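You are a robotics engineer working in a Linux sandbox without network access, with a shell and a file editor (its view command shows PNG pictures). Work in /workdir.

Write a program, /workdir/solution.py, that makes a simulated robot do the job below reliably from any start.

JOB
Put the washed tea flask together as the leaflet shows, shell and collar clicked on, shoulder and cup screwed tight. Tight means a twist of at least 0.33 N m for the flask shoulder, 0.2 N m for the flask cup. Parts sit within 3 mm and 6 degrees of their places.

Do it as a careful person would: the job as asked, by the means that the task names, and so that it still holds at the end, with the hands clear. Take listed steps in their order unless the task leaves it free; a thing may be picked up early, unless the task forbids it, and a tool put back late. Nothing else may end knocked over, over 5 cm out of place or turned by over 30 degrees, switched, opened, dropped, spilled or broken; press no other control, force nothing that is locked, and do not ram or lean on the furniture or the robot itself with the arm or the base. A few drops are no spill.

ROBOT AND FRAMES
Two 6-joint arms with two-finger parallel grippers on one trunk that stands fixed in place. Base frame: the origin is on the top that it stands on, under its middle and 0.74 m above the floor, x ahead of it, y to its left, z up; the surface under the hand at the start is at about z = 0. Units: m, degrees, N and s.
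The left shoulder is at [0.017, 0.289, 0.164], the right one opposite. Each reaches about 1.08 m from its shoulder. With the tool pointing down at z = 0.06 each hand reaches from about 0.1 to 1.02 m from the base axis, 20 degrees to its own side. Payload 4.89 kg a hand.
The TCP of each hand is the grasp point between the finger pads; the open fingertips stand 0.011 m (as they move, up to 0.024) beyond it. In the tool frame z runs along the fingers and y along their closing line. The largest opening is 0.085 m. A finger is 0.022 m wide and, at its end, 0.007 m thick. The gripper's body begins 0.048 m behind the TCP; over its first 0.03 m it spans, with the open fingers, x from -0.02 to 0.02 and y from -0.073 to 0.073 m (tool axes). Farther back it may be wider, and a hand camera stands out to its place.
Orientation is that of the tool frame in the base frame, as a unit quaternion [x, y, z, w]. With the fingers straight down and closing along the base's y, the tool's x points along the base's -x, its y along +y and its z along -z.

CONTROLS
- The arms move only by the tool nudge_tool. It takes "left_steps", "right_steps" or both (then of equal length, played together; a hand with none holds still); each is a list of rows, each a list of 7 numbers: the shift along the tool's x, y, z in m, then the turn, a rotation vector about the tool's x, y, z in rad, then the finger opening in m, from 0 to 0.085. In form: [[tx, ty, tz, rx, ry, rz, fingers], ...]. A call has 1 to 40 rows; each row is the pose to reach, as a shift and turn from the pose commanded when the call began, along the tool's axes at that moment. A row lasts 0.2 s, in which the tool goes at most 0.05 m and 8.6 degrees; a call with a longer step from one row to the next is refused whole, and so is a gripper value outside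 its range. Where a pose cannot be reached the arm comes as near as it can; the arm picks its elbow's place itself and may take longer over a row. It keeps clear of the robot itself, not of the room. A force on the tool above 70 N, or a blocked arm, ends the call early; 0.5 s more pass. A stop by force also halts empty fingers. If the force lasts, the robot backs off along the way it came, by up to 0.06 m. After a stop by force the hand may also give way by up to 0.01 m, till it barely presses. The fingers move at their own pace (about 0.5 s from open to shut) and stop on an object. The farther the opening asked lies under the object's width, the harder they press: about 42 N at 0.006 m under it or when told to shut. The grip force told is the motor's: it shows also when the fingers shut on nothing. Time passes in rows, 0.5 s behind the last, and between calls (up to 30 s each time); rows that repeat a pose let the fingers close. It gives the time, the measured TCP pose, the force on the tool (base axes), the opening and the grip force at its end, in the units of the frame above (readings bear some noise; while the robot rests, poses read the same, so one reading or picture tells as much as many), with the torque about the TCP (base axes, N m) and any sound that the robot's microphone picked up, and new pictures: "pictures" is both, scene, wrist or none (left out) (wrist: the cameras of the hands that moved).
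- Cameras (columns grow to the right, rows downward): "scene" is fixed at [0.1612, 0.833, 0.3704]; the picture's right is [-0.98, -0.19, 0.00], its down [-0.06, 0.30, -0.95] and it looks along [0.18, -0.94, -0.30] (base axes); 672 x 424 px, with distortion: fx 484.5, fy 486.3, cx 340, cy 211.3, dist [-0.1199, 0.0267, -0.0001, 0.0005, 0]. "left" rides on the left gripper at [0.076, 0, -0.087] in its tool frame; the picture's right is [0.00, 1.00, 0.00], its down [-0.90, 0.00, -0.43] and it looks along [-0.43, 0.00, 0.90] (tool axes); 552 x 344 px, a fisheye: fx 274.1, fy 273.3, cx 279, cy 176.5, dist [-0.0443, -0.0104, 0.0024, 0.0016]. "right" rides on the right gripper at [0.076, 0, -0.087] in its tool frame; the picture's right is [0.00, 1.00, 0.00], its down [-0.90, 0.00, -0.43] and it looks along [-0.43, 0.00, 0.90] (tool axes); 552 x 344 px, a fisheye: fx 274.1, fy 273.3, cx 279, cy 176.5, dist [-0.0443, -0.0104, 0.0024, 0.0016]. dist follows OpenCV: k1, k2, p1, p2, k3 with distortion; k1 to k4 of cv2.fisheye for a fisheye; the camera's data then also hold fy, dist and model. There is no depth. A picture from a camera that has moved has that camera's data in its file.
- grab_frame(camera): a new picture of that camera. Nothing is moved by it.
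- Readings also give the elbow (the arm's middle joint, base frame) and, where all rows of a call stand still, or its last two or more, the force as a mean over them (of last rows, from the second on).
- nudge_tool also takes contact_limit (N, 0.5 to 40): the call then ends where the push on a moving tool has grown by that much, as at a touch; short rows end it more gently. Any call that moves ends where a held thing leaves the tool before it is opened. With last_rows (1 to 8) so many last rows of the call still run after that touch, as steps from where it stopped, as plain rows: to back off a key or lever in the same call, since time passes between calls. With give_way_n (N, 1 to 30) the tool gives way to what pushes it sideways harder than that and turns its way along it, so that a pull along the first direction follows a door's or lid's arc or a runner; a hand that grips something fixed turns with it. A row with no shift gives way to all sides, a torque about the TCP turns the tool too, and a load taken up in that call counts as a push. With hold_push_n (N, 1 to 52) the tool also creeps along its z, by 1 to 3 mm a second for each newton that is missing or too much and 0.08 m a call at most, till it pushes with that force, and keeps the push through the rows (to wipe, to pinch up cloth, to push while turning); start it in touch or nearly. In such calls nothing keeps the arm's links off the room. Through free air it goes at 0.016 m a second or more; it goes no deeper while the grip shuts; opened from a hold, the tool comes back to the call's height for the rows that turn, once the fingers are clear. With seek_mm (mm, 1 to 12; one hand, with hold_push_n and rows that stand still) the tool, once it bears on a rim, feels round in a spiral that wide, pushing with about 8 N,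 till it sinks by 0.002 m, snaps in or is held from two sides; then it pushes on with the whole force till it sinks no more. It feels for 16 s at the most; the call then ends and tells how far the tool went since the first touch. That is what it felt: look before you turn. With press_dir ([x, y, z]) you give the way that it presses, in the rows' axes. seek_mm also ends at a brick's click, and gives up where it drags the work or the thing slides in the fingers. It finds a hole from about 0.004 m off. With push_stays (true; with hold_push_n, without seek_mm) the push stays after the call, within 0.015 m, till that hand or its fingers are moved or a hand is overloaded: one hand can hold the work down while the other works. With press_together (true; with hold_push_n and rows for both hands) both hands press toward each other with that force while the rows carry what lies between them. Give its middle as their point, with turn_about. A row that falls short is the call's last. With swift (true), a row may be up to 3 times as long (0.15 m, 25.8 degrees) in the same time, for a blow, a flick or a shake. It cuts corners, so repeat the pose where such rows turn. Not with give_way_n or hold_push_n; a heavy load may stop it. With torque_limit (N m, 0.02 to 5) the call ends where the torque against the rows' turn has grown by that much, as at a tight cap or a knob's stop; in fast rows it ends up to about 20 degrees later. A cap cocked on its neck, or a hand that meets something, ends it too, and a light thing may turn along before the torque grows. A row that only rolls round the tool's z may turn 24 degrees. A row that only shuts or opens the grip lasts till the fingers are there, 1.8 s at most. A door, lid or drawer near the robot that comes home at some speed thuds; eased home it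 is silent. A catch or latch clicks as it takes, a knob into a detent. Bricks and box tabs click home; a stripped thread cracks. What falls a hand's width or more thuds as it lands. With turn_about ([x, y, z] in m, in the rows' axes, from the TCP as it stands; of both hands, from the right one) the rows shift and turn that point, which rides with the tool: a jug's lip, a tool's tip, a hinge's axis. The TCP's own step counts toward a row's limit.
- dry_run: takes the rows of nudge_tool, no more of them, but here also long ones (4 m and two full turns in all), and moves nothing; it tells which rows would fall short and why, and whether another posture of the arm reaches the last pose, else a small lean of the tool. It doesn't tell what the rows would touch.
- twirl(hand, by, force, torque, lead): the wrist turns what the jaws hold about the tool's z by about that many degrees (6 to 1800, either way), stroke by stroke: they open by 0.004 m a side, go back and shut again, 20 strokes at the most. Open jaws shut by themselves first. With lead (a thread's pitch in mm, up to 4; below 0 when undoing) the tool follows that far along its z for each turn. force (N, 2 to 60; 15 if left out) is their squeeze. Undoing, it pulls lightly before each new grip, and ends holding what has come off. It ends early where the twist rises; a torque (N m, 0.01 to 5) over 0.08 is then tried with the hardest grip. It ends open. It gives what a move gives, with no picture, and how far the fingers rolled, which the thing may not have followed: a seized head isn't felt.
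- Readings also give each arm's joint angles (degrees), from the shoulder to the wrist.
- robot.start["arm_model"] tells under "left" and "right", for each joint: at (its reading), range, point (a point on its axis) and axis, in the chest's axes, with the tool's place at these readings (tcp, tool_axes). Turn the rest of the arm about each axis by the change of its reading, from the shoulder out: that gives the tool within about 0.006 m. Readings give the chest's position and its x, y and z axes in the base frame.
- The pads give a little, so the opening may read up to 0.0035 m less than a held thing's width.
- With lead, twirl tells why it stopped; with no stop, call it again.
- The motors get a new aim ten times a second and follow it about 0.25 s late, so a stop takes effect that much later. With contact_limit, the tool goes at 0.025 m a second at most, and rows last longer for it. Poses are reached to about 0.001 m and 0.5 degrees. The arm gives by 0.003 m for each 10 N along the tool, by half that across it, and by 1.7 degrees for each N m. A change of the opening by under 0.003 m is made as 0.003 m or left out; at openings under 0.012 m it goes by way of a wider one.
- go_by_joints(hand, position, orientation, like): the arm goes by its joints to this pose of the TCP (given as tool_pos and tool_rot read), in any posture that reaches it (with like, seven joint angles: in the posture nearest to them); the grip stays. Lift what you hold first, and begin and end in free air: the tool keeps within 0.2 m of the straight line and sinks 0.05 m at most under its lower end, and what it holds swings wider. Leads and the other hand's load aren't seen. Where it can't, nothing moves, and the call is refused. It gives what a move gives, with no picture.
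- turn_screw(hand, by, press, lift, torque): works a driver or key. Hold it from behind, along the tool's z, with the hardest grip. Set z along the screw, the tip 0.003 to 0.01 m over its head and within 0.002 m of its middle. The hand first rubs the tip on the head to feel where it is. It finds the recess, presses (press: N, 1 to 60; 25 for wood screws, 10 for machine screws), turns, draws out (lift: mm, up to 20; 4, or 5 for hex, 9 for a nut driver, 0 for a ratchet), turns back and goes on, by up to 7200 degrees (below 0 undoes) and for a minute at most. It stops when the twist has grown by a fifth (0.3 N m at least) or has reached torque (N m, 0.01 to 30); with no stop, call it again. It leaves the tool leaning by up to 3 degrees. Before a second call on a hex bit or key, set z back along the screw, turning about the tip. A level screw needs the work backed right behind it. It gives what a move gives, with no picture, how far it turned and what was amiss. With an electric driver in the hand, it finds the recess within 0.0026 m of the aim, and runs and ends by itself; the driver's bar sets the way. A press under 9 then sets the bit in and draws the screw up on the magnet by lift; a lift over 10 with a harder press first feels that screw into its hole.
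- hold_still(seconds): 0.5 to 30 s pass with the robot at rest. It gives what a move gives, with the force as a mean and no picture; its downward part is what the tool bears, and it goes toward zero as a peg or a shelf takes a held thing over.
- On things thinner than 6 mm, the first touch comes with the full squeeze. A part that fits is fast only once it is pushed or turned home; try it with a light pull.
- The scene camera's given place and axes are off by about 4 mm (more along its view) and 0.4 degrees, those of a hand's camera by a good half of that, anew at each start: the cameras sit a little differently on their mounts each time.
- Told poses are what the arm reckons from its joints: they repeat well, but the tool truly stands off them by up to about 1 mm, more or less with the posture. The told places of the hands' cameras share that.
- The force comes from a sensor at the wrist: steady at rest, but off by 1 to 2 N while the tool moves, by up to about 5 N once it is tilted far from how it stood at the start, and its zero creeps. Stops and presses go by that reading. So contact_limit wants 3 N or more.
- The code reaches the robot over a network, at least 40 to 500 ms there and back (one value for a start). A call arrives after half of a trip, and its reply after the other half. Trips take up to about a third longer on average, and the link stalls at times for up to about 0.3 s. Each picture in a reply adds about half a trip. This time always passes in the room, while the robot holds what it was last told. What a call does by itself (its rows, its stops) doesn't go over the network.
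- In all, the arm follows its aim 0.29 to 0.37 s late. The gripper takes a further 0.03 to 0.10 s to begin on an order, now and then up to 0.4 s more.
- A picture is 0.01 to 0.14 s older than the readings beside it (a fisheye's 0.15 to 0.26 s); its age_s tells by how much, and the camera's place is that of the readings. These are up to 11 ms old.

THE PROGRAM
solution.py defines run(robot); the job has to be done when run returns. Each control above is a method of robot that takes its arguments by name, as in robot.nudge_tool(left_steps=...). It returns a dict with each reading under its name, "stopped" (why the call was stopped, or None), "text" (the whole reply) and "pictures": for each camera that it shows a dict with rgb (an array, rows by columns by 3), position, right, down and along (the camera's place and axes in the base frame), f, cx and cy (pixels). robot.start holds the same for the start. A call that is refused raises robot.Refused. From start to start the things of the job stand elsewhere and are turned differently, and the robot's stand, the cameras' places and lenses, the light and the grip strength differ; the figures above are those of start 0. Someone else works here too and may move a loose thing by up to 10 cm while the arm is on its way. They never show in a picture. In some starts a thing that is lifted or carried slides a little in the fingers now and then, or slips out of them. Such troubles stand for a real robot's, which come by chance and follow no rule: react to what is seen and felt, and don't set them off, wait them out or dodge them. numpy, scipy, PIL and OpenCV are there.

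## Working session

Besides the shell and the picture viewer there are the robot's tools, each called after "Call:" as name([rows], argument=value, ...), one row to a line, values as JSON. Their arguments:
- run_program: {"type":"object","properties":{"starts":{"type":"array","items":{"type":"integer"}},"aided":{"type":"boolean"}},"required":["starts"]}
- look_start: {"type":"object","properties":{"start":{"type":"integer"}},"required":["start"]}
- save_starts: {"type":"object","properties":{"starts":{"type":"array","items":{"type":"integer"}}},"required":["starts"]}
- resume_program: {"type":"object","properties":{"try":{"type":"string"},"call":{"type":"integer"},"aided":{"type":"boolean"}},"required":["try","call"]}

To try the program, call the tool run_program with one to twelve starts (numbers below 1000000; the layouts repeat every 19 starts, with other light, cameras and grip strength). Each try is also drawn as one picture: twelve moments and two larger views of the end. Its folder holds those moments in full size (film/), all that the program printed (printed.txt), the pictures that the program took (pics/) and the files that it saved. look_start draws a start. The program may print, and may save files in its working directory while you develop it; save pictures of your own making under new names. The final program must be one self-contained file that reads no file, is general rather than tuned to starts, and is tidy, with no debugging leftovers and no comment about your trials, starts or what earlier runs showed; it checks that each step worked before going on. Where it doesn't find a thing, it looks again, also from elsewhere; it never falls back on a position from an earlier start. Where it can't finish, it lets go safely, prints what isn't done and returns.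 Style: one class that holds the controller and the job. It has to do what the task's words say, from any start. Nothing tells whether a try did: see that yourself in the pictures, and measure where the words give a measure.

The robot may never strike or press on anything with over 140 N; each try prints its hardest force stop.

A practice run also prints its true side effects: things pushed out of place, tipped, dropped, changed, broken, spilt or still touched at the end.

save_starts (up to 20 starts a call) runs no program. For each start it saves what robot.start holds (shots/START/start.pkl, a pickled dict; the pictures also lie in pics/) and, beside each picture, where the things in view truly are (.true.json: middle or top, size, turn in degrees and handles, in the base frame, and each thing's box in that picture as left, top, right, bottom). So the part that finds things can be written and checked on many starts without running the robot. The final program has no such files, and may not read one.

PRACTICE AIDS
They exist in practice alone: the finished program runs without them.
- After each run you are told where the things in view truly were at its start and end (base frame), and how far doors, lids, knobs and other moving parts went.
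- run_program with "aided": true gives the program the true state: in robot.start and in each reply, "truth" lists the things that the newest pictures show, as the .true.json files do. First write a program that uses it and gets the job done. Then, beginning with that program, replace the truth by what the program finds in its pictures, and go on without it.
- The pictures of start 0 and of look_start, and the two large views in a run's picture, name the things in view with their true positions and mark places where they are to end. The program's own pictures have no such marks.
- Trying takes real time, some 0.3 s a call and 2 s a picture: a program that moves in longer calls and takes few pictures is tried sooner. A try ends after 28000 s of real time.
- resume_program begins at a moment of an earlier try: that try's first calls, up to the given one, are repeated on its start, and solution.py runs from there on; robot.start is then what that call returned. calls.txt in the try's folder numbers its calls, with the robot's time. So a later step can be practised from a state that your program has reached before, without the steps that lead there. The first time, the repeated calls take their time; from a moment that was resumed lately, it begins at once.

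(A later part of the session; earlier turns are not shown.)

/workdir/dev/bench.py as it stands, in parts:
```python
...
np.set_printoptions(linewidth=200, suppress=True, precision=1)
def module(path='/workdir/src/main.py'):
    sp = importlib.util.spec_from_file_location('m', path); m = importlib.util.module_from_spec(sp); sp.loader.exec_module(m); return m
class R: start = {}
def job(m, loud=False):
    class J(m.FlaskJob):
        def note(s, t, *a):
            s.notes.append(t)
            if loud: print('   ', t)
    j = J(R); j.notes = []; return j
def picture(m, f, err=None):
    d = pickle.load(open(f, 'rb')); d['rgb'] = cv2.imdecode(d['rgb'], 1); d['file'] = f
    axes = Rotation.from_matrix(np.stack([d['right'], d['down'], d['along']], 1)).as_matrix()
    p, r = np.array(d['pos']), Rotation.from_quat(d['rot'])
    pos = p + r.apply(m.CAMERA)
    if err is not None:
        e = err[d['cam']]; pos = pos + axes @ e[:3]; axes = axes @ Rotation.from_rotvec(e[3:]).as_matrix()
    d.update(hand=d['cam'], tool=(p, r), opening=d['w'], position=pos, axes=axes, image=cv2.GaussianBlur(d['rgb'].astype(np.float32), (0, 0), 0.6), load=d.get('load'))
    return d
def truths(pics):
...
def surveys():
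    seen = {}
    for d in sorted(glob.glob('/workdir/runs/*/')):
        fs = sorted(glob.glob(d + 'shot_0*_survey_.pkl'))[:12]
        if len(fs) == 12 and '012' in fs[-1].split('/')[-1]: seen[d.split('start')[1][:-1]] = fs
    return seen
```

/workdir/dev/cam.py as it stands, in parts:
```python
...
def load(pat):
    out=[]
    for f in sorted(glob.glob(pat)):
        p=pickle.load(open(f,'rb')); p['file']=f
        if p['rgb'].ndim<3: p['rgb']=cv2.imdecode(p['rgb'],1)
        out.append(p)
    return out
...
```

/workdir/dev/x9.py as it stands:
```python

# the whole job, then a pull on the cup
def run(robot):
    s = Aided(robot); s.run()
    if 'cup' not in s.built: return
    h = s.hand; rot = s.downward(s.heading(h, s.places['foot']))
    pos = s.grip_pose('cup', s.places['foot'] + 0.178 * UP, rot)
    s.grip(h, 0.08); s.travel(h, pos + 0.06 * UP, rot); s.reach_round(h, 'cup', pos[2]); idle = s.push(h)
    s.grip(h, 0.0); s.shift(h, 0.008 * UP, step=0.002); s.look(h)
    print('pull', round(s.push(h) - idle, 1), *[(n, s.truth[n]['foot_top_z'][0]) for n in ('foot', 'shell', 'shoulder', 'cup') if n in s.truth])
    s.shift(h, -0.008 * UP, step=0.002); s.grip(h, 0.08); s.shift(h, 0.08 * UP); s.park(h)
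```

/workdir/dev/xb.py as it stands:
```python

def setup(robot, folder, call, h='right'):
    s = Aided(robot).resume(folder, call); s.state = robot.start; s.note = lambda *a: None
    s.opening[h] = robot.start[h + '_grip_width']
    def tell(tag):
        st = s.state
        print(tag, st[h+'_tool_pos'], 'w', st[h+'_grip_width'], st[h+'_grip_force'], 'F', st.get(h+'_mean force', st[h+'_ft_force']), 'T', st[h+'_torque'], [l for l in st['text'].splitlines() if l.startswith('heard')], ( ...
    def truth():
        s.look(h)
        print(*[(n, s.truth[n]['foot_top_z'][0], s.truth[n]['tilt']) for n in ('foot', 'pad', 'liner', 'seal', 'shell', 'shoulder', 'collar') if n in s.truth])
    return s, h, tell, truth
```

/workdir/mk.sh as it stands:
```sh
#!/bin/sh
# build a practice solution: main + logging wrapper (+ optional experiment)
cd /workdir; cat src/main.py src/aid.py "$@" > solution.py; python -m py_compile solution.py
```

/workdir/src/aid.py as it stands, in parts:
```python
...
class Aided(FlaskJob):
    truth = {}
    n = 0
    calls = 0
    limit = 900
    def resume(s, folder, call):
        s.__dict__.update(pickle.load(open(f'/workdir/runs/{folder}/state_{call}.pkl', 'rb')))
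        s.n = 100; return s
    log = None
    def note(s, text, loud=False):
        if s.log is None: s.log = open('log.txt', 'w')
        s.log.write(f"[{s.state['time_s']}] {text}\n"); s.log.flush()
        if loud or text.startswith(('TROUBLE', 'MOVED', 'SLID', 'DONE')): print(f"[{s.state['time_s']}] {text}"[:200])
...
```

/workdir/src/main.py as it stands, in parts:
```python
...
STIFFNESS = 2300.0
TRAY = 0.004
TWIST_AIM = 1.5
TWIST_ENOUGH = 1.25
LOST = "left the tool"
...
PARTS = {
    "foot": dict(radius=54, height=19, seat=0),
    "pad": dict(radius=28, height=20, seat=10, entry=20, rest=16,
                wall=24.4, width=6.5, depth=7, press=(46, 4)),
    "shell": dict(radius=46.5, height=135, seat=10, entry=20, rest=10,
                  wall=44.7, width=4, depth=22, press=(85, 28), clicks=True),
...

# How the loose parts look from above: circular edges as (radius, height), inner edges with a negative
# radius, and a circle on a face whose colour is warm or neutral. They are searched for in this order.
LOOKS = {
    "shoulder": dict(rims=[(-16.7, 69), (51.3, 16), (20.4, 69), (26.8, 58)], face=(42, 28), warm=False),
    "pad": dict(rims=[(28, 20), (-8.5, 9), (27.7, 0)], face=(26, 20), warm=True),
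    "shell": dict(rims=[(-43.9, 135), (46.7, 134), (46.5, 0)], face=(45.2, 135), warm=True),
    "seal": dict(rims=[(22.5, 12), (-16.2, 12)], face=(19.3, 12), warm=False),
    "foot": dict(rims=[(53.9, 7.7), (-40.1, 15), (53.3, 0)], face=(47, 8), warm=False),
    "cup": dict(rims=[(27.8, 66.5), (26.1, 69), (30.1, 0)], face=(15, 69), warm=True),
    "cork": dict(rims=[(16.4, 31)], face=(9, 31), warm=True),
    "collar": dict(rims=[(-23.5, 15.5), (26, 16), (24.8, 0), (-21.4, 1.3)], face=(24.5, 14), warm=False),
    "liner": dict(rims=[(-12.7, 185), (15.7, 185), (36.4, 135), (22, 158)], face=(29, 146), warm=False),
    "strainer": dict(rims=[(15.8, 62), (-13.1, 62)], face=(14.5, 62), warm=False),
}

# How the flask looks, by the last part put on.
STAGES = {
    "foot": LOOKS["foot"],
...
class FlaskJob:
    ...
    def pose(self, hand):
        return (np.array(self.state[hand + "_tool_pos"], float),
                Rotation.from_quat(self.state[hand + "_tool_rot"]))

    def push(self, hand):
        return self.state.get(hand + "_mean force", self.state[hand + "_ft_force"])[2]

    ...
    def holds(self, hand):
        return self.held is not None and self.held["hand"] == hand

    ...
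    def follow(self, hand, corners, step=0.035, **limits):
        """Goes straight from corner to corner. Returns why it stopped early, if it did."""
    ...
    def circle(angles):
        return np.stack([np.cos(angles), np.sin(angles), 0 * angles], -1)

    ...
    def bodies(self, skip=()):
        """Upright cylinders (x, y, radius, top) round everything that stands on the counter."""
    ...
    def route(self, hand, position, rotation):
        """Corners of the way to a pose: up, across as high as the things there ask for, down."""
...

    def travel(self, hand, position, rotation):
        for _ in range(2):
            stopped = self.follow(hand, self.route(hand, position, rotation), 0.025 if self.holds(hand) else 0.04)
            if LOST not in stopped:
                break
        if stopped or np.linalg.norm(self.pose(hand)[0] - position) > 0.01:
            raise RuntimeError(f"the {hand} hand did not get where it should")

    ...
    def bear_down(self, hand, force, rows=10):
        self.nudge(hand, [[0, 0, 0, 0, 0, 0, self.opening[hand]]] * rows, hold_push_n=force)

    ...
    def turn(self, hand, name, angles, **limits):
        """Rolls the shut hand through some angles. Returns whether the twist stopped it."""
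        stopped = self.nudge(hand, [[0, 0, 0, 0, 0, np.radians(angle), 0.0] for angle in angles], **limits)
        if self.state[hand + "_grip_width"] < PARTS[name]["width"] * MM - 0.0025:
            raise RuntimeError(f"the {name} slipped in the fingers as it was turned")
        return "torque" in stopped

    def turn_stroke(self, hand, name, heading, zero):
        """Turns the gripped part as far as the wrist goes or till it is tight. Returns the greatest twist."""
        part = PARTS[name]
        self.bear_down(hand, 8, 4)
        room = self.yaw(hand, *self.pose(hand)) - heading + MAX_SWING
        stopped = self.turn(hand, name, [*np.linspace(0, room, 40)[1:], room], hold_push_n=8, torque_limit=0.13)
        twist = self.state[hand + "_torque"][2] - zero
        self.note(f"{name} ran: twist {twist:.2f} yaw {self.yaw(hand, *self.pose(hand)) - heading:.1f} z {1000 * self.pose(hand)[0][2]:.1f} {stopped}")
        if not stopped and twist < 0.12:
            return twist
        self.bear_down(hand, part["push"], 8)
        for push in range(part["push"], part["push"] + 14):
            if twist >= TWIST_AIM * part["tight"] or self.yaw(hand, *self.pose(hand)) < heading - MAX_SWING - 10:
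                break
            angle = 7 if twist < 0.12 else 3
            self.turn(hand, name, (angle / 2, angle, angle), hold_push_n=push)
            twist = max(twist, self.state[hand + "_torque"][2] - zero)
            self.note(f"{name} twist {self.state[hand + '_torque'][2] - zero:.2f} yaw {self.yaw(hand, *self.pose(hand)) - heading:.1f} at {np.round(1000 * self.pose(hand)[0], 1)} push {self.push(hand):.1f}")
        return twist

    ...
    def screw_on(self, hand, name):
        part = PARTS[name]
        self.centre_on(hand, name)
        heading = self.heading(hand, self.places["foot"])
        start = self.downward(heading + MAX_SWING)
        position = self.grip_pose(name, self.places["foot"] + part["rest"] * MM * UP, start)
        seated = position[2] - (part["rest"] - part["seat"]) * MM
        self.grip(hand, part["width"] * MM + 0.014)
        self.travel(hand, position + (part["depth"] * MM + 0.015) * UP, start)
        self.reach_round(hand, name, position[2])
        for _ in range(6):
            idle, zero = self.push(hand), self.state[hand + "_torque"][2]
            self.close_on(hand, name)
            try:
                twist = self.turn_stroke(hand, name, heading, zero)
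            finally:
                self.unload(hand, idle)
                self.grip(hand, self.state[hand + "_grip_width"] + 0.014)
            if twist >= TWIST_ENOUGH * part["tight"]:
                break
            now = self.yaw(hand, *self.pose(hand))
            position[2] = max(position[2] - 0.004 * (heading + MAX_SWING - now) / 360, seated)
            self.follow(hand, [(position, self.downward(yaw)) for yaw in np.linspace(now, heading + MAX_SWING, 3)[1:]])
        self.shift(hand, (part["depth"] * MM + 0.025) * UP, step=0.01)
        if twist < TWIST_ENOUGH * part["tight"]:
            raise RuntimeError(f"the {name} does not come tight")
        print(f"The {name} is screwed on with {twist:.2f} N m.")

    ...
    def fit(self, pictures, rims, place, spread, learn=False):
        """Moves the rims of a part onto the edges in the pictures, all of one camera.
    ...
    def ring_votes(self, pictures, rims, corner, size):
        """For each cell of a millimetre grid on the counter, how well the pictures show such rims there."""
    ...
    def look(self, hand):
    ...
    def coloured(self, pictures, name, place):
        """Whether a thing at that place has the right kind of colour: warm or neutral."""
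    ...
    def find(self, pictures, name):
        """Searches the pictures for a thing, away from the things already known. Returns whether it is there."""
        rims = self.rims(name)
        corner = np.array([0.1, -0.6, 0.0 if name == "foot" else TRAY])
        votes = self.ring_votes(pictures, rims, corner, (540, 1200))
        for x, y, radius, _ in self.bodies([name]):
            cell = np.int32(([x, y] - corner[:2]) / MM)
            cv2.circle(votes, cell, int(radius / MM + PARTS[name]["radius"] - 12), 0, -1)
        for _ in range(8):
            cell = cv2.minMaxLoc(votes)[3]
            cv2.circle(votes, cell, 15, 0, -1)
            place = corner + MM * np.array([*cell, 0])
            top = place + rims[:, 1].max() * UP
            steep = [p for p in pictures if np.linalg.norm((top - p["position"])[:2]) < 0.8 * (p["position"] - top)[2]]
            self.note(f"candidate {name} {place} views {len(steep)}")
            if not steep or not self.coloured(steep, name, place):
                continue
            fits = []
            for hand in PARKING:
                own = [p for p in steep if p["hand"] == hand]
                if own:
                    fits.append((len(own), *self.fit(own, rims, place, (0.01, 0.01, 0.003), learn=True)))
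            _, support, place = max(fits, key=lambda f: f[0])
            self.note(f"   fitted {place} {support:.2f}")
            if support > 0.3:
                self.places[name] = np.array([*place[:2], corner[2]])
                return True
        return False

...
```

```bash
cd /workdir; cat > dev/fp.py <<'EOF'
import sys,re,collections; sys.path.insert(0,'dev')
from bench import *
m = module(); S = surveys(); keys = sorted(S, key=int)[-44:][int(sys.argv[1])::2]
out=[]
for k in keys:
    pics=[picture(m,f) for f in S[k]]; T=truths(pics)
    if not all(n in T for n in m.LOOKS): continue
    j=job(m)
    for n in m.LOOKS: j.find(pics,n)
    true=dict(j.places); mounts=dict(j.mounts); doubts=dict(j.doubts)
    order=list(m.LOOKS)
    for i,n in enumerate(order):
        # the part is missing: only those searched before it are masked, as in a fresh survey
        j.mounts=dict(mounts); j.doubts=dict(doubts); j.notes=[]
        j.places={q:true[q] for q in order[:i] if q in true}; j.places.setdefault('foot',true['foot'])
        rims=j.rims(n); corner=np.array([0.1,-0.6,0.0 if n=='foot' else m.TRAY])
        votes=j.ring_votes(pics,rims,corner,(540,1200))
        for x,y,r,_ in j.bodies([n]):
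            cv2.circle(votes,np.int32(([x,y]-corner[:2])/m.MM),int(r/m.MM+m.PARTS[n]['radius']-12),0,-1)
        for c in range(9):
            _,v,_,cell=cv2.minMaxLoc(votes); cv2.circle(votes,cell,15,0,-1)
            place=corner+m.MM*np.array([*cell,0]); top=place+rims[:,1].max()*m.UP
            steep=[p for p in pics if np.linalg.norm((top-p['position'])[:2])<0.8*(p['position']-top)[2]]
            if not steep or not j.coloured(steep,n,place): continue
            fits=[(len(own),*j.fit(own,rims,place,(0.01,0.01,0.003))) for own in ([p for p in steep if p['hand']==h] for h in m.PARKING) if own]
            _,s,pl=max(fits,key=lambda f:f[0])
            near=min(T,key=lambda q:np.linalg.norm((T[q]-pl)[:2]) if q in m.PARTS else 9); d=np.linalg.norm((T[near]-pl)[:2])
            out.append((k,n,c,v,s,pl,near if d<0.06 else 'none',d))
pickle.dump(out,open(f'dev/fp{sys.argv[1]}.pkl','wb'))
EOF
(python dev/fp.py 0 & python dev/fp.py 1; wait) 2>&1 | tail -3; cat > dev/fp2.py <<'EOF'
import pickle,numpy as np
o=pickle.load(open('dev/fp0.pkl','rb'))+pickle.load(open('dev/fp1.pkl','rb'))
for n in dict.fromkeys(x[1] for x in o):
    t=[x for x in o if x[1]==n and x[6]==n and x[7]<0.004 and x[2]==0]; f=[x for x in o if x[1]==n and x[6]!=n]
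    print(n,len(t),'true sup',np.round(sorted(x[4] for x in t)[:3],2),'votes',np.round(sorted(x[3] for x in t)[:3],2),'| false votes',np.round(sorted(x[3] for x in f)[-2:],2))
    for lab,g in (('part',[x for x in f if x[6]!='none']),('far',[x for x in f if x[6]=='none' and x[5][0]>0.55]),('else',[x for x in f if x[6]=='none' and x[5][0]<=0.55])):
        print('    ',lab,' '.join(f"{x[4]:.2f}({x[6] if lab=='part' else np.round(x[5][:2],2)})" for x in sorted(g,key=lambda x:-x[4])[:4]))
EOF
python dev/fp2.py
```

```text
Still running in the background as job /tmp/bash_jobs.1000/6ab781127965 (pid 12143).
```

```bash
cat /tmp/bash_jobs.1000/6ab781127965/stdout /tmp/bash_jobs.1000/6ab781127965/stderr
```

```text
shoulder 44 true sup [0.51 0.54 0.56] votes [0.65 0.67 0.67] | false votes [0.33 0.34]
     part 0.29(strainer) 0.29(strainer) 0.28(strainer) 0.27(liner)
     far 0.31([ 0.56 -0.3 ]) 0.31([ 0.59 -0.28]) 0.30([ 0.56 -0.3 ]) 0.29([ 0.6  -0.28])
     else 0.26([ 0.52 -0.19]) 0.26([ 0.52 -0.19]) 0.24([ 0.52 -0.18]) 0.23([ 0.54 -0.3 ])
pad 44 true sup [0.78 0.8  0.8 ] votes [0.78 0.79 0.79] | false votes [0.33 0.34]
     part 
     far 0.33([ 0.62 -0.09]) 0.30([ 0.62 -0.07]) 0.29([ 0.62 -0.15]) 0.25([ 0.62 -0.24])
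     else 
shell 44 true sup [0.4  0.46 0.46] votes [0.77 0.77 0.77] | false votes []
     part 
     far 
     else 
seal 44 true sup [0.63 0.77 0.77] votes [0.63 0.64 0.69] | false votes [0.6  0.63]
     part 0.52(cork) 0.49(cork) 0.49(cork) 0.49(cork)
     far 0.38([ 0.61 -0.06]) 0.37([ 0.62 -0.05]) 0.36([ 0.62 -0.05]) 0.35([ 0.62 -0.05])
     else 0.31([ 0.52 -0.1 ]) 0.30([ 0.16 -0.45]) 0.29([ 0.21 -0.22]) 0.28([ 0.15 -0.46])
foot 44 true sup [0.58 0.66 0.67] votes [0.67 0.68 0.73] | false votes [0.29 0.32]
     part 0.20(collar) 0.20(cup) 0.19(cup) 0.19(cup)
     far 0.29([ 0.64 -0.07]) 0.28([ 0.64 -0.23]) 0.27([ 0.63 -0.2 ]) 0.27([ 0.63 -0.28])
     else 0.18([ 0.21 -0.46]) 0.14([ 0.28 -0.34]) 0.14([ 0.27 -0.44]) 0.12([ 0.28 -0.45])
cup 44 true sup [0.47 0.48 0.49] votes [0.71 0.71 0.71] | false votes [0.43 0.44]
     part 
     far 0.33([ 0.62 -0.08]) 0.32([ 0.57 -0.12]) 0.32([ 0.61 -0.08]) 0.30([ 0.6  -0.07])
     else 0.27([ 0.55 -0.29]) 0.26([ 0.51 -0.2 ]) 0.23([ 0.55 -0.29]) 0.17([ 0.55 -0.3 ])
cork 44 true sup [0.86 0.86 0.86] votes [0.68 0.72 0.75] | false votes [0.64 0.64]
     part 
     far 0.55([ 0.61 -0.22]) 0.52([ 0.62 -0.18]) 0.52([ 0.62 -0.15]) 0.51([ 0.62 -0.22])
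     else 0.33([ 0.52 -0.2 ]) 0.30([ 0.54 -0.1 ]) 0.30([ 0.52 -0.11]) 0.29([ 0.52 -0.2 ])
collar 44 true sup [0.38 0.39 0.41] votes [0.53 0.54 0.57] | false votes [0.51 0.53]
     part 0.40(strainer) 0.37(strainer) 0.33(liner) 0.33(liner)
     far 0.32([ 0.64 -0.18]) 0.32([ 0.62 -0.  ]) 0.31([ 0.64 -0.18]) 0.31([ 0.63 -0.24])
     else 0.40([0.45 0.14]) 0.38([0.45 0.19]) 0.37([0.45 0.1 ]) 0.37([0.4  0.14])
liner 44 true sup [0.36 0.38 0.4 ] votes [0.31 0.33 0.35] | false votes [0.26 0.27]
     part 0.24(strainer) 0.22(collar) 0.22(strainer) 0.20(seal)
     far 0.27([ 0.64 -0.02]) 0.27([ 0.56 -0.11]) 0.26([ 0.63 -0.02]) 0.25([ 0.56 -0.12])
     else 0.37([0.13 0.26]) 0.26([0.12 0.26]) 0.25([ 0.12 -0.  ]) 0.25([0.29 0.11])
strainer 44 true sup [0.36 0.37 0.38] votes [0.5  0.51 0.51] | false votes [0.41 0.42]
     part 0.24(shell) 0.22(shoulder) 0.22(collar) 0.21(cup)
     far 0.35([ 0.6  -0.28]) 0.33([0.59 0.01]) 0.31([ 0.63 -0.  ]) 0.31([0.59 0.01])
     else 0.33([0.15 0.56]) 0.33([0.14 0.58]) 0.30([ 0.51 -0.2 ]) 0.27([0.1 0. ])
```

```bash
cd /workdir; cat > dev/fp2.py <<'EOF'
import pickle,numpy as np
o=pickle.load(open('dev/fp0.pkl','rb'))+pickle.load(open('dev/fp1.pkl','rb'))
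for n in dict.fromkeys(x[1] for x in o):
    sc=lambda x:np.sqrt(max(x[3],0)*x[4])
    t=[x for x in o if x[1]==n and x[6]==n and x[7]<0.004 and x[2]==0]; f=[x for x in o if x[1]==n and x[6]!=n]
    top=lambda g:np.round(sorted(map(sc,g))[-3:],2)
    print(f'{n:9s} true',np.round(sorted(map(sc,t))[:4],2),'med',round(np.median(list(map(sc,t))),2),'part',top([x for x in f if x[6]!='none']),'far',top([x for x in f if x[6]=='none' and x[5][0]>0.5]),'else',top([x for x in f if x[6]=='none' and x[5][0]<=0.5]))
EOF
python dev/fp2.py; grep -A1 "candidate foot" runs/047*/log.txt | cut -c1-150 | tail -30
```

```text
shoulder  true [0.61 0.62 0.62 0.62] med 0.75 part [0.26 0.28 0.29] far [0.27 0.27 0.27] else [0.12]
pad       true [0.81 0.81 0.82 0.82] med 0.87 part [] far [0.29 0.29 0.3 ] else []
shell     true [0.56 0.6  0.6  0.61] med 0.74 part [] far [] else []
seal      true [0.7  0.74 0.75 0.75] med 0.93 part [0.44 0.44 0.45] far [0.34 0.35 0.36] else [0.32 0.32 0.33]
foot      true [0.67 0.68 0.71 0.72] med 0.76 part [0.21 0.21 0.22] far [0.27 0.27 0.27] else [0.16 0.17 0.19]
cup       true [0.59 0.61 0.61 0.61] med 0.65 part [] far [0.37 0.37 0.38] else []
cork      true [0.77 0.79 0.82 0.82] med 0.88 part [] far [0.55 0.55 0.57] else []
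collar    true [0.45 0.47 0.48 0.49] med 0.61 part [0.34 0.4  0.43] far [0.34 0.35 0.36] else [0.43 0.43 0.44]
liner     true [0.38 0.39 0.39 0.4 ] med 0.47 part [0.19 0.21 0.23] far [0.22 0.23 0.23] else [0.2  0.2  0.22]
strainer  true [0.45 0.46 0.46 0.49] med 0.62 part [0.22 0.22 0.23] far [0.33 0.34 0.39] else [0.24 0.25 0.25]
--
runs/047_start135/log.txt:[69.5] candidate foot [0.35  0.068 0.   ] views 10
runs/047_start135/log.txt-[69.5]    fitted [ 0.35037656  0.06712649 -0.00081122] 0.78
--
runs/047_start135/log.txt:[189.1] candidate foot [0.35  0.068 0.   ] views 4
runs/047_start135/log.txt-[189.1]    fitted [3.50003279e-01 6.72519513e-02 4.53368942e-05] 0.81
--
runs/047_start135/log.txt:[333.9] candidate foot [0.35  0.067 0.   ] views 6
runs/047_start135/log.txt-[333.9]    fitted [ 0.3503062   0.06692146 -0.00073915] 0.80
--
runs/047_start135/log.txt:[480.0] candidate foot [0.35  0.068 0.   ] views 2
runs/047_start135/log.txt-[480.0]    fitted [0.34969325 0.06789029 0.00079748] 0.58
--
runs/047_start135/log.txt:[626.5] candidate foot [0.35  0.067 0.   ] views 2
runs/047_start135/log.txt-[626.5]    fitted [ 3.49530537e-01  6.71984478e-02 -2.69834451e-04] 0.58
--
runs/047_start135/log.txt:[772.0] candidate foot [0.35  0.067 0.   ] views 4
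runs/047_start135/log.txt-[772.0]    fitted [0.35004247 0.06758819 0.00099285] 0.52
--
runs/047_start135/log.txt:[1021.6] candidate foot [0.35  0.067 0.   ] views 4
runs/047_start135/log.txt-[1021.6]    fitted [3.50286655e-01 6.70597058e-02 3.46913002e-04] 0.66
--
runs/047_start135/log.txt:[1173.8] candidate foot [0.35  0.067 0.   ] views 2
runs/047_start135/log.txt-[1173.8]    fitted [ 0.35017084  0.06768397 -0.00053938] 0.65
--
runs/047_start135/log.txt:[1318.6] candidate foot [0.35  0.067 0.   ] views 2
runs/047_start135/log.txt-[1318.6]    fitted [3.50207376e-01 6.70090750e-02 2.54535219e-04] 0.64
--
runs/047_start135/log.txt:[1469.9] candidate foot [0.351 0.067 0.   ] views 4
runs/047_start135/log.txt-[1469.9]    fitted [0.35051056 0.06690174 0.00081849] 0.60
```

```bash
cd /workdir; for f in runs/0*/log.txt; do grep -H -B6 "TROUBLE.*slipped out" $f | grep "held \|left the tool\|TROUBLE" | sed 's/runs\///; s/\/log.txt//; s/true-believed.*//; s/stopped in row.*comma//' | cut -c1-130; done; grep -l "slipped" runs/*/printed.txt
```

```text
040_start127-[196.3] held shell 
040_start127-[200.2]    right ['heard: thud'] stopped in row 10 (right hand): the held thing left the tool; the comm at [0.4213, -
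040_start127:[200.2] TROUBLE the shell slipped out of the fingers
040_start130-[816.7] held strainer 
040_start130-[818.2]    left [] n at [0.3119, 0.2552, 0.0998] w 0.0 gf 28.9
040_start130:[818.2] TROUBLE the strainer slipped out of the fingers
040_start136-[492.2] held seal 
040_start136:[493.9] TROUBLE the seal slipped out of the fingers
040_start136-[729.5] held seal 
040_start136:[731.1] TROUBLE the seal slipped out of the fingers
040_start136-[847.9] held seal 
040_start136:[849.5] TROUBLE the seal slipped out of the fingers
046_start136-[283.3] held liner 
046_start136-[286.4]    left [] n at [0.3143, 0.1304, 0.3089] w 0.0 gf 30.7
046_start136:[286.4] TROUBLE the liner slipped out of the fingers
047_start131:[623.0] TROUBLE the seal slipped out of the fingers
047_start131-[1084.8] held shoulder 
047_start131-[1088.6]    right ['heard: thud']  at [0.2983, -0.2461, 0.2597] w 0.0 gf 30.7
047_start131:[1088.6] TROUBLE the shoulder slipped out of the fingers
070_start167-[376.3] held seal 
070_start167-[384.0]    left ['heard: thud']  at [0.3585, -0.0865, 0.2801] w 0.0 gf 22.4
070_start167:[384.0] TROUBLE the seal slipped out of the fingers
070_start170-[194.2] held shell 
070_start170-[197.2]    right []  at [0.4255, -0.3367, 0.235] w 0.0 gf 23.3
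070_start170:[197.2] TROUBLE the shell slipped out of the fingers
runs/028_start123/printed.txt
runs/040_start127/printed.txt
runs/040_start130/printed.txt
runs/040_start136/printed.txt
runs/046_start136/printed.txt
runs/047_start131/printed.txt
runs/048_start139/printed.txt
runs/051_start3/printed.txt
runs/070_start167/printed.txt
runs/070_start170/printed.txt
```

```bash
cd /workdir; sed -n '/===== shoulder/,/===== collar/p' runs/070_start171/log.txt | grep -v "shot\|offset\|locate" | cut -c1-150; grep -h "collar pressed\|shell pressed" runs/070*/log.txt | awk '{printf "%s:%s/%s ", $2,$5,$7}'; echo; grep -h "heard: snap" runs/070*/log.txt | grep -v "w 0.08" | awk '{printf "%s/%s ", $(NF-2), $NF}'
```

```text
[438.9] ===== shoulder call 246
[486.4] held shoulder true-believed [ 0.4 -1.  -0. ] tilt 0 w 0.0536 gf 29.6
[499.2] slide shoulder [0. 0.] merit 0.81 from 0.81
[499.2] held shoulder true-believed [ 0.3 -0.8  0.4] tilt 0 w 0.0536 gf 29.5
[510.2] shoulder stops 1.6 mm over its rest, off [0.7 0.7]
[556.3] shoulder ran: twist -0.02 yaw -144.8 z 208.0 False
[586.7] shoulder ran: twist 0.04 yaw -144.7 z 206.1 False
[611.4]    right [] stopped in row 28 (right hand): the torque grew by the amount asked; t at [0.2897, -0.0545, 0.2028] w 0.0536 gf 29.4
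[611.4] shoulder ran: twist -0.08 yaw -51.3 z 202.8 True
[615.5] shoulder twist 0.33 yaw -56.8 at [290.6 -53.9 198. ] push 28.6
[617.0] shoulder twist 0.41 yaw -60.0 at [291.3 -53.4 198. ] push 28.8
[618.6] shoulder twist 0.48 yaw -62.8 at [291.4 -53.  197.9] push 29.3
[620.1] shoulder twist 0.53 yaw -65.6 at [291.4 -53.1 197.9] push 28.1
[635.7] shoulder pressed with 0.7 N, -0.1 mm over its seat, clicked False
[637.6] ===== collar call 332
shell:29.3/-0.9 collar:25.0/-1.1 shell:27.8/0.2 collar:24.4/0.2 shell:27.9/0.1 collar:24.3/0.1 shell:25.4/-0.4 collar:24.1/-1.0 shell:26.7/-1.0 collar:23.0/-1.0 shell:26.2/-0.4 collar:23.6/-0.3 shell:27.5/0.1 shell:26.1/-0.5 collar:22.8/-0.8 shell:28.0/-0.1 collar:23.8/-0.8 shell:28.2/0.3 collar:22.0/-0.7 shell:28.7/-0.5 collar:23.7/-0.7 shell:28.5/-0.4 collar:25.1/-0.7 
0.0431/5.5 0.0437/5.0 0.0439/5.3 0.0435/5.5 0.0437/5.0 0.0441/6.4 0.0445/4.6 0.0432/5.6 0.0448/5.1 0.0439/5.6 0.0439/5.8 
```

```bash
cd /workdir; awk '$2>585 && $2<616' runs/070_start171/calls.txt
```

```text
311 586.7 s nudge_tool
312 588.0 s nudge_tool
313 589.5 s nudge_tool
314 598.4 s nudge_tool
315 600.6 s nudge_tool
316 602.3 s nudge_tool
317 611.4 s nudge_tool
318 614.0 s nudge_tool
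319 615.5 s nudge_tool
```

```bash
cd /workdir; cat > dev/x8.py <<'EOF'

def run(robot):
    s, h, tell, truth = setup(robot, '070_start171', 332)
    s.opening[h] = 0.0
    zero = s.state[h + '_torque'][2]
    def row(tag):
        s.look(h); st = s.state
        print(tag, f"T {st[h+'_torque'][2]-zero:.2f} F {s.push(h):.1f} z {1000*s.pose(h)[0][2]:.1f} foot {s.truth['foot']['yaw']} shoulder {s.truth['shoulder']['yaw']} {s.truth['shoulder']['foot_top_z'][0]}")
    row('start')
    for P in (8, 12, 16, 20):
        s.bear_down(h, P, 4); s.turn(h, 'shoulder', (7, 14, 21, 21), hold_push_n=P); row(P)
    for P in (8, 8, 8, 8, 12, 12, 16, 16, 20):
        s.bear_down(h, P, 4); s.turn(h, 'shoulder', (5, 10, 15, 15), hold_push_n=P); row(P)
EOF
./mk.sh dev/xb.py dev/x8.py
```

```text
(no output)
```

Call:
resume_program(try="070_start171", call=315, aided=true)

```text
start 171: the program ran to its end; ended at 667 s after 54 calls; force stops 0; side effects: teaflask shoulder is still touched; picture: runs/071_start171/film.png
truly, at the start (base frame, m): flask foot middle [0.287, -0.057, 0.01], turned -96.0 degrees; liner pad middle [0.26, 0.115, 0.014], turned -90.0 degrees; flask liner middle [0.457, -0.023, 0.093], turned 5.0 degrees; neck seal middle [0.341, 0.32, 0.01], turned 156.0 degrees; tea strainer middle [0.337, 0.239, 0.035], turned -88.0 degrees; flask cork middle [0.387, 0.253, 0.02], turned -75.0 degrees; flask shell middle [0.397, -0.238, 0.072], turned -81.0 degrees; flask shoulder middle [0.209, -0.228, 0.039], turned -87.0 degrees; pouring collar middle [0.201, -0.344, 0.012], turned -87.0 degrees; flask cup middle [0.329, -0.405, 0.039], turned -13.0 degrees; tea flask leaflet middle [0.64, -0.016, 0.133], turned -92.0 degrees; grey draining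 tray middle [0.35, 0.215, 0.007], turned -90.0 degrees; grey draining tray middle [0.299, -0.308, 0.006], turned -87.0 degrees
truly, at the end (base frame, m): flask foot middle [0.295, -0.058, 0.009], turned -166.0 degrees; liner pad middle [0.296, -0.058, 0.02], turned -162.0 degrees; flask liner middle [0.295, -0.058, 0.111], turned -61.0 degrees; neck seal middle [0.295, -0.058, 0.183], turned 162.0 degrees; tea strainer middle [0.337, 0.239, 0.035], turned -88.0 degrees; flask cork middle [0.387, 0.253, 0.02], turned -75.0 degrees; flask shell middle [0.288, -0.038, 0.078], turned 110.0 degrees; flask shoulder middle [0.295, -0.058, 0.17], turned -169.0 degrees; pouring collar middle [0.201, -0.344, 0.012], turned -87.0 degrees; flask cup middle [0.329, -0.405, 0.039], turned -13.0 degrees; grey draining tray middle [0.299, -0.308, 0.006], turned -87.0 degrees; grey draining tray middle [0.35, 0.215, 0.007], turned -90.0 degrees; tea flask leaflet middle [0.64, -0.016, 0.133], turned -92.0 degrees
start T 0.02 F 0.6 z 204.7 foot -120.0 shoulder 45.0 0.137
8 T 0.00 F 8.1 z 204.6 foot -122.0 shoulder 24.0 0.137
12 T 0.05 F 11.5 z 204.7 foot -124.0 shoulder 3.0 0.136
16 T 0.02 F 16.5 z 204.5 foot -125.0 shoulder -18.0 0.136
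20 T 0.04 F 19.9 z 204.1 foot -127.0 shoulder -39.0 0.136
8 T 0.05 F 7.4 z 204.0 foot -130.0 shoulder -54.0 0.135
8 T 0.02 F 7.4 z 204.1 foot -133.0 shoulder -69.0 0.135
8 T -0.02 F 8.8 z 203.8 foot -140.0 shoulder -84.0 0.136
8 T 0.01 F 7.8 z 203.7 foot -143.0 shoulder -99.0 0.136
12 T -0.02 F 13.2 z 203.3 foot -146.0 shoulder -114.0 0.135
12 T -0.02 F 10.7 z 203.0 foot -148.0 shoulder -129.0 0.135
16 T 0.03 F 15.1 z 202.4 foot -155.0 shoulder -144.0 0.135
16 T 0.17 F 15.3 z 201.2 foot -165.0 shoulder -159.0 0.135
20 T 0.32 F 15.5 z 198.5 foot -166.0 shoulder -169.0 0.135
```

```bash
cd /workdir; python - <<'EOF'
p='/workdir/src/main.py'
s=open(p).read()
def rep(a,b):
    global s
    assert s.count(a)==1,(s.count(a),a)
    s=s.replace(a,b)
i=s.index('# How the loose parts look from above'); j=s.index('# How the flask looks, by the last')
s=s[:i]+'''# How the loose parts look from above: circular edges as (radius, height), inner edges with a negative
# radius, and a circle on a face whose colour is warm or neutral. They are searched for in this order.
# A match under the least one is something else, such as a drawing on the leaflet.
LOOKS = {
    "shoulder": dict(rims=[(-16.7, 69), (51.3, 16), (20.4, 69), (26.8, 58)], face=(42, 28), warm=False, least=0.42),
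    "pad": dict(rims=[(28, 20), (-8.5, 9), (27.7, 0)], face=(26, 20), warm=True, least=0.5),
    "shell": dict(rims=[(-43.9, 135), (46.7, 134), (46.5, 0)], face=(45.2, 135), warm=True, least=0.38),
    "seal": dict(rims=[(22.5, 12), (-16.2, 12)], face=(19.3, 12), warm=False, least=0.53),
    "foot": dict(rims=[(53.9, 7.7), (-40.1, 15), (53.3, 0)], face=(47, 8), warm=False, least=0.33),
    "cup": dict(rims=[(27.8, 66.5), (26.1, 69), (30.1, 0)], face=(15, 69), warm=True, least=0.46),
    "cork": dict(rims=[(16.4, 31)], face=(9, 31), warm=True, least=0.64),
    "collar": dict(rims=[(-23.5, 15.5), (26, 16), (24.8, 0), (-21.4, 1.3)], face=(24.5, 14), warm=False, least=0.38),
    "liner": dict(rims=[(-12.7, 185), (15.7, 185), (36.4, 135), (22, 158)], face=(29, 146), warm=False, least=0.28),
    "strainer": dict(rims=[(15.8, 62), (-13.1, 62)], face=(14.5, 62), warm=False, least=0.38),
}

'''+s[j:]
rep('''            cell = cv2.minMaxLoc(votes)[3]
            cv2.circle(votes, cell, 15, 0, -1)
''','''            _, vote, _, cell = cv2.minMaxLoc(votes)
            cv2.circle(votes, cell, 15, 0, -1)
''')
rep('''            self.note(f"   fitted {place} {support:.2f}")
            if support > 0.3:
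''','''            self.note(f"   fitted {place} {np.sqrt(vote * support):.2f}")
            if np.sqrt(vote * support) > LOOKS[name]["least"]:
''')
rep('''    def travel(self, hand, position, rotation):
        for _ in range(2):
            stopped = self.follow(hand, self.route(hand, position, rotation), 0.025 if self.holds(hand) else 0.04)
''','''    def travel(self, hand, position, rotation):
        """Goes to a pose. Low down near the back wall, where the leaflet leans, it stops at a touch."""
        limits = dict(contact_limit=12.0) if position[0] > BACK and position[2] < 0.27 else {}
        step = 0.025 if self.holds(hand) else 0.04
        for _ in range(2):
            stopped = self.follow(hand, self.route(hand, position, rotation), step, **limits)
''')
rep('''TRAY = 0.004
''','''TRAY = 0.004
BACK = 0.55
''')
rep('''    def turn_stroke(self, hand, name, heading, zero):''','''    def turn_stroke(self, hand, name, heading, zero, lean):''')
rep('''        self.bear_down(hand, 8, 4)
''','''        self.bear_down(hand, lean, 4)
''')
rep('''room], hold_push_n=8, torque_limit=0.13)''','''room], hold_push_n=lean, torque_limit=0.13)''')
rep('''        for _ in range(6):
            idle, zero = self.push(hand)''','''        for lean in (8, 12, 12, 12, 12, 12):
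            idle, zero = self.push(hand)''')
rep('''self.turn_stroke(hand, name, heading, zero)''','''self.turn_stroke(hand, name, heading, zero, lean)''')
s=s.replace('heading, zero, lean)','heading, zero, force)').replace('self.bear_down(hand, lean, 4)','self.bear_down(hand, force, 4)').replace('hold_push_n=lean','hold_push_n=force').replace('for lean in (8, 12','for force in (8, 12')
open(p,'w').write(s)
EOF
cat > dev/fp3.py <<'EOF'
import sys,re,collections; sys.path.insert(0,'dev')
from bench import *
m = module()
# later surveys: the flask at its stages and dropped or moved parts
for d in sorted(glob.glob('runs/04[67]*/')+glob.glob('runs/070*/')+glob.glob('runs/049*/')):
    fs=sorted(glob.glob(d+'shot_*_survey_.pkl'))[12:]
    groups=[]
    for f in fs:
        n=int(re.search(r'shot_(\d+)',f)[1])
        if groups and n==groups[-1][0]+1 and len(groups[-1][1])<12: groups[-1][0]=n; groups[-1][1].append(f)
        else: groups.append([n,[f]])
    for _,g in groups[:10 if '047' in d else 2]:
        pics=[picture(m,f) for f in g]; T=truths(pics); p=pics[-1]
        j=job(m); j.built=p['built']
        for q in pics: j.mounts[q['hand']]=q['mount']; j.doubts[q['hand']]=q['doubt']
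        nxt=list(m.PARTS)[len(j.built)] if len(j.built)<10 else None
        out=[]
        for n in ['foot']+([nxt] if nxt and not p['held'] else []):
            j.places={k:v for k,v in p['places'].items() if k!=n}; j.notes=[]
            ok=j.find(pics,n)
            out.append(f"{n}{'@'+j.built[-1] if n=='foot' else ''} {ok} {j.notes[-1].split()[-1] if ok else [x.split()[-1] for x in j.notes if 'fitted' in x]} err {np.round(1e3*np.linalg.norm((j.places[n]-T[n])[:2]),1) if ok and n in T else ''}")
        print(d[5:-1],len(g),*out,sep=' | ')
EOF
timeout 560 python dev/fp3.py
```

```text
046_start126 | 12 | foot@pad True 0.76 err 1.3 | shell True 0.78 err 0.8
046_start135 | 12 | foot@strainer True 0.63 err 0.6 | cork True 0.85 err 1.3
046_start136 | 12 | foot@shell True 0.66 err 0.8 | liner True 0.43 err 1.0
047_start131 | 12 | foot@liner True 0.59 err 1.4 | seal False ['0.29', '0.26', '0.34', '0.25', '0.25', '0.22', '0.23', '0.22'] err 
047_start131 | 12 | foot@liner True 0.59 err 1.5 | seal False ['0.49', '0.40', '0.29', '0.33', '0.22', '0.22', '0.22', '0.21'] err 
047_start131 | 12 | foot@liner True 0.59 err 1.3 | seal True 0.92 err 1.0
047_start131 | 12 | foot@seal True 0.66 err 0.7 | shoulder True 0.76 err 0.1
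047_start131 | 12 | foot@seal True 0.66 err 0.7 | shoulder True 0.75 err 0.3
047_start131 | 12 | foot@seal True 0.67 err 0.8 | shoulder True 0.75 err 0.7
047_start131 | 12 | foot@seal True 0.66 err 0.6 | shoulder True 0.74 err 0.4
049_start156 | 12 | foot@pad True 0.76 err 0.7 | shell True 0.80 err 0.4
049_start160 | 12 | foot@pad True 0.79 err 0.3 | shell True 0.71 err 0.9
070_start162 | 12 | foot@foot True 0.75 err 0.7 | pad True 0.90 err 0.2
070_start167 | 12 | foot@liner True 0.56 err 0.8 | seal False ['0.28', '0.28', '0.23', '0.29', '0.26', '0.23', '0.23', '0.24'] err 
070_start167 | 12 | foot@liner True 0.56 err 0.9 | seal False ['0.30', '0.31', '0.28', '0.24', '0.25', '0.26', '0.25', '0.23'] err 
070_start170 | 12 | foot@pad True 0.79 err 0.2 | shell True 0.76 err 0.2
```

```bash
cd /workdir; sed -i 's/limit = 900/limit = 1100/' src/aid.py; ./mk.sh dev/x9.py; du -sh runs; df -h /workdir | tail -1
```

```text
4.3G	runs
/dev/vda        252G  5.8G   76G   8% /
```

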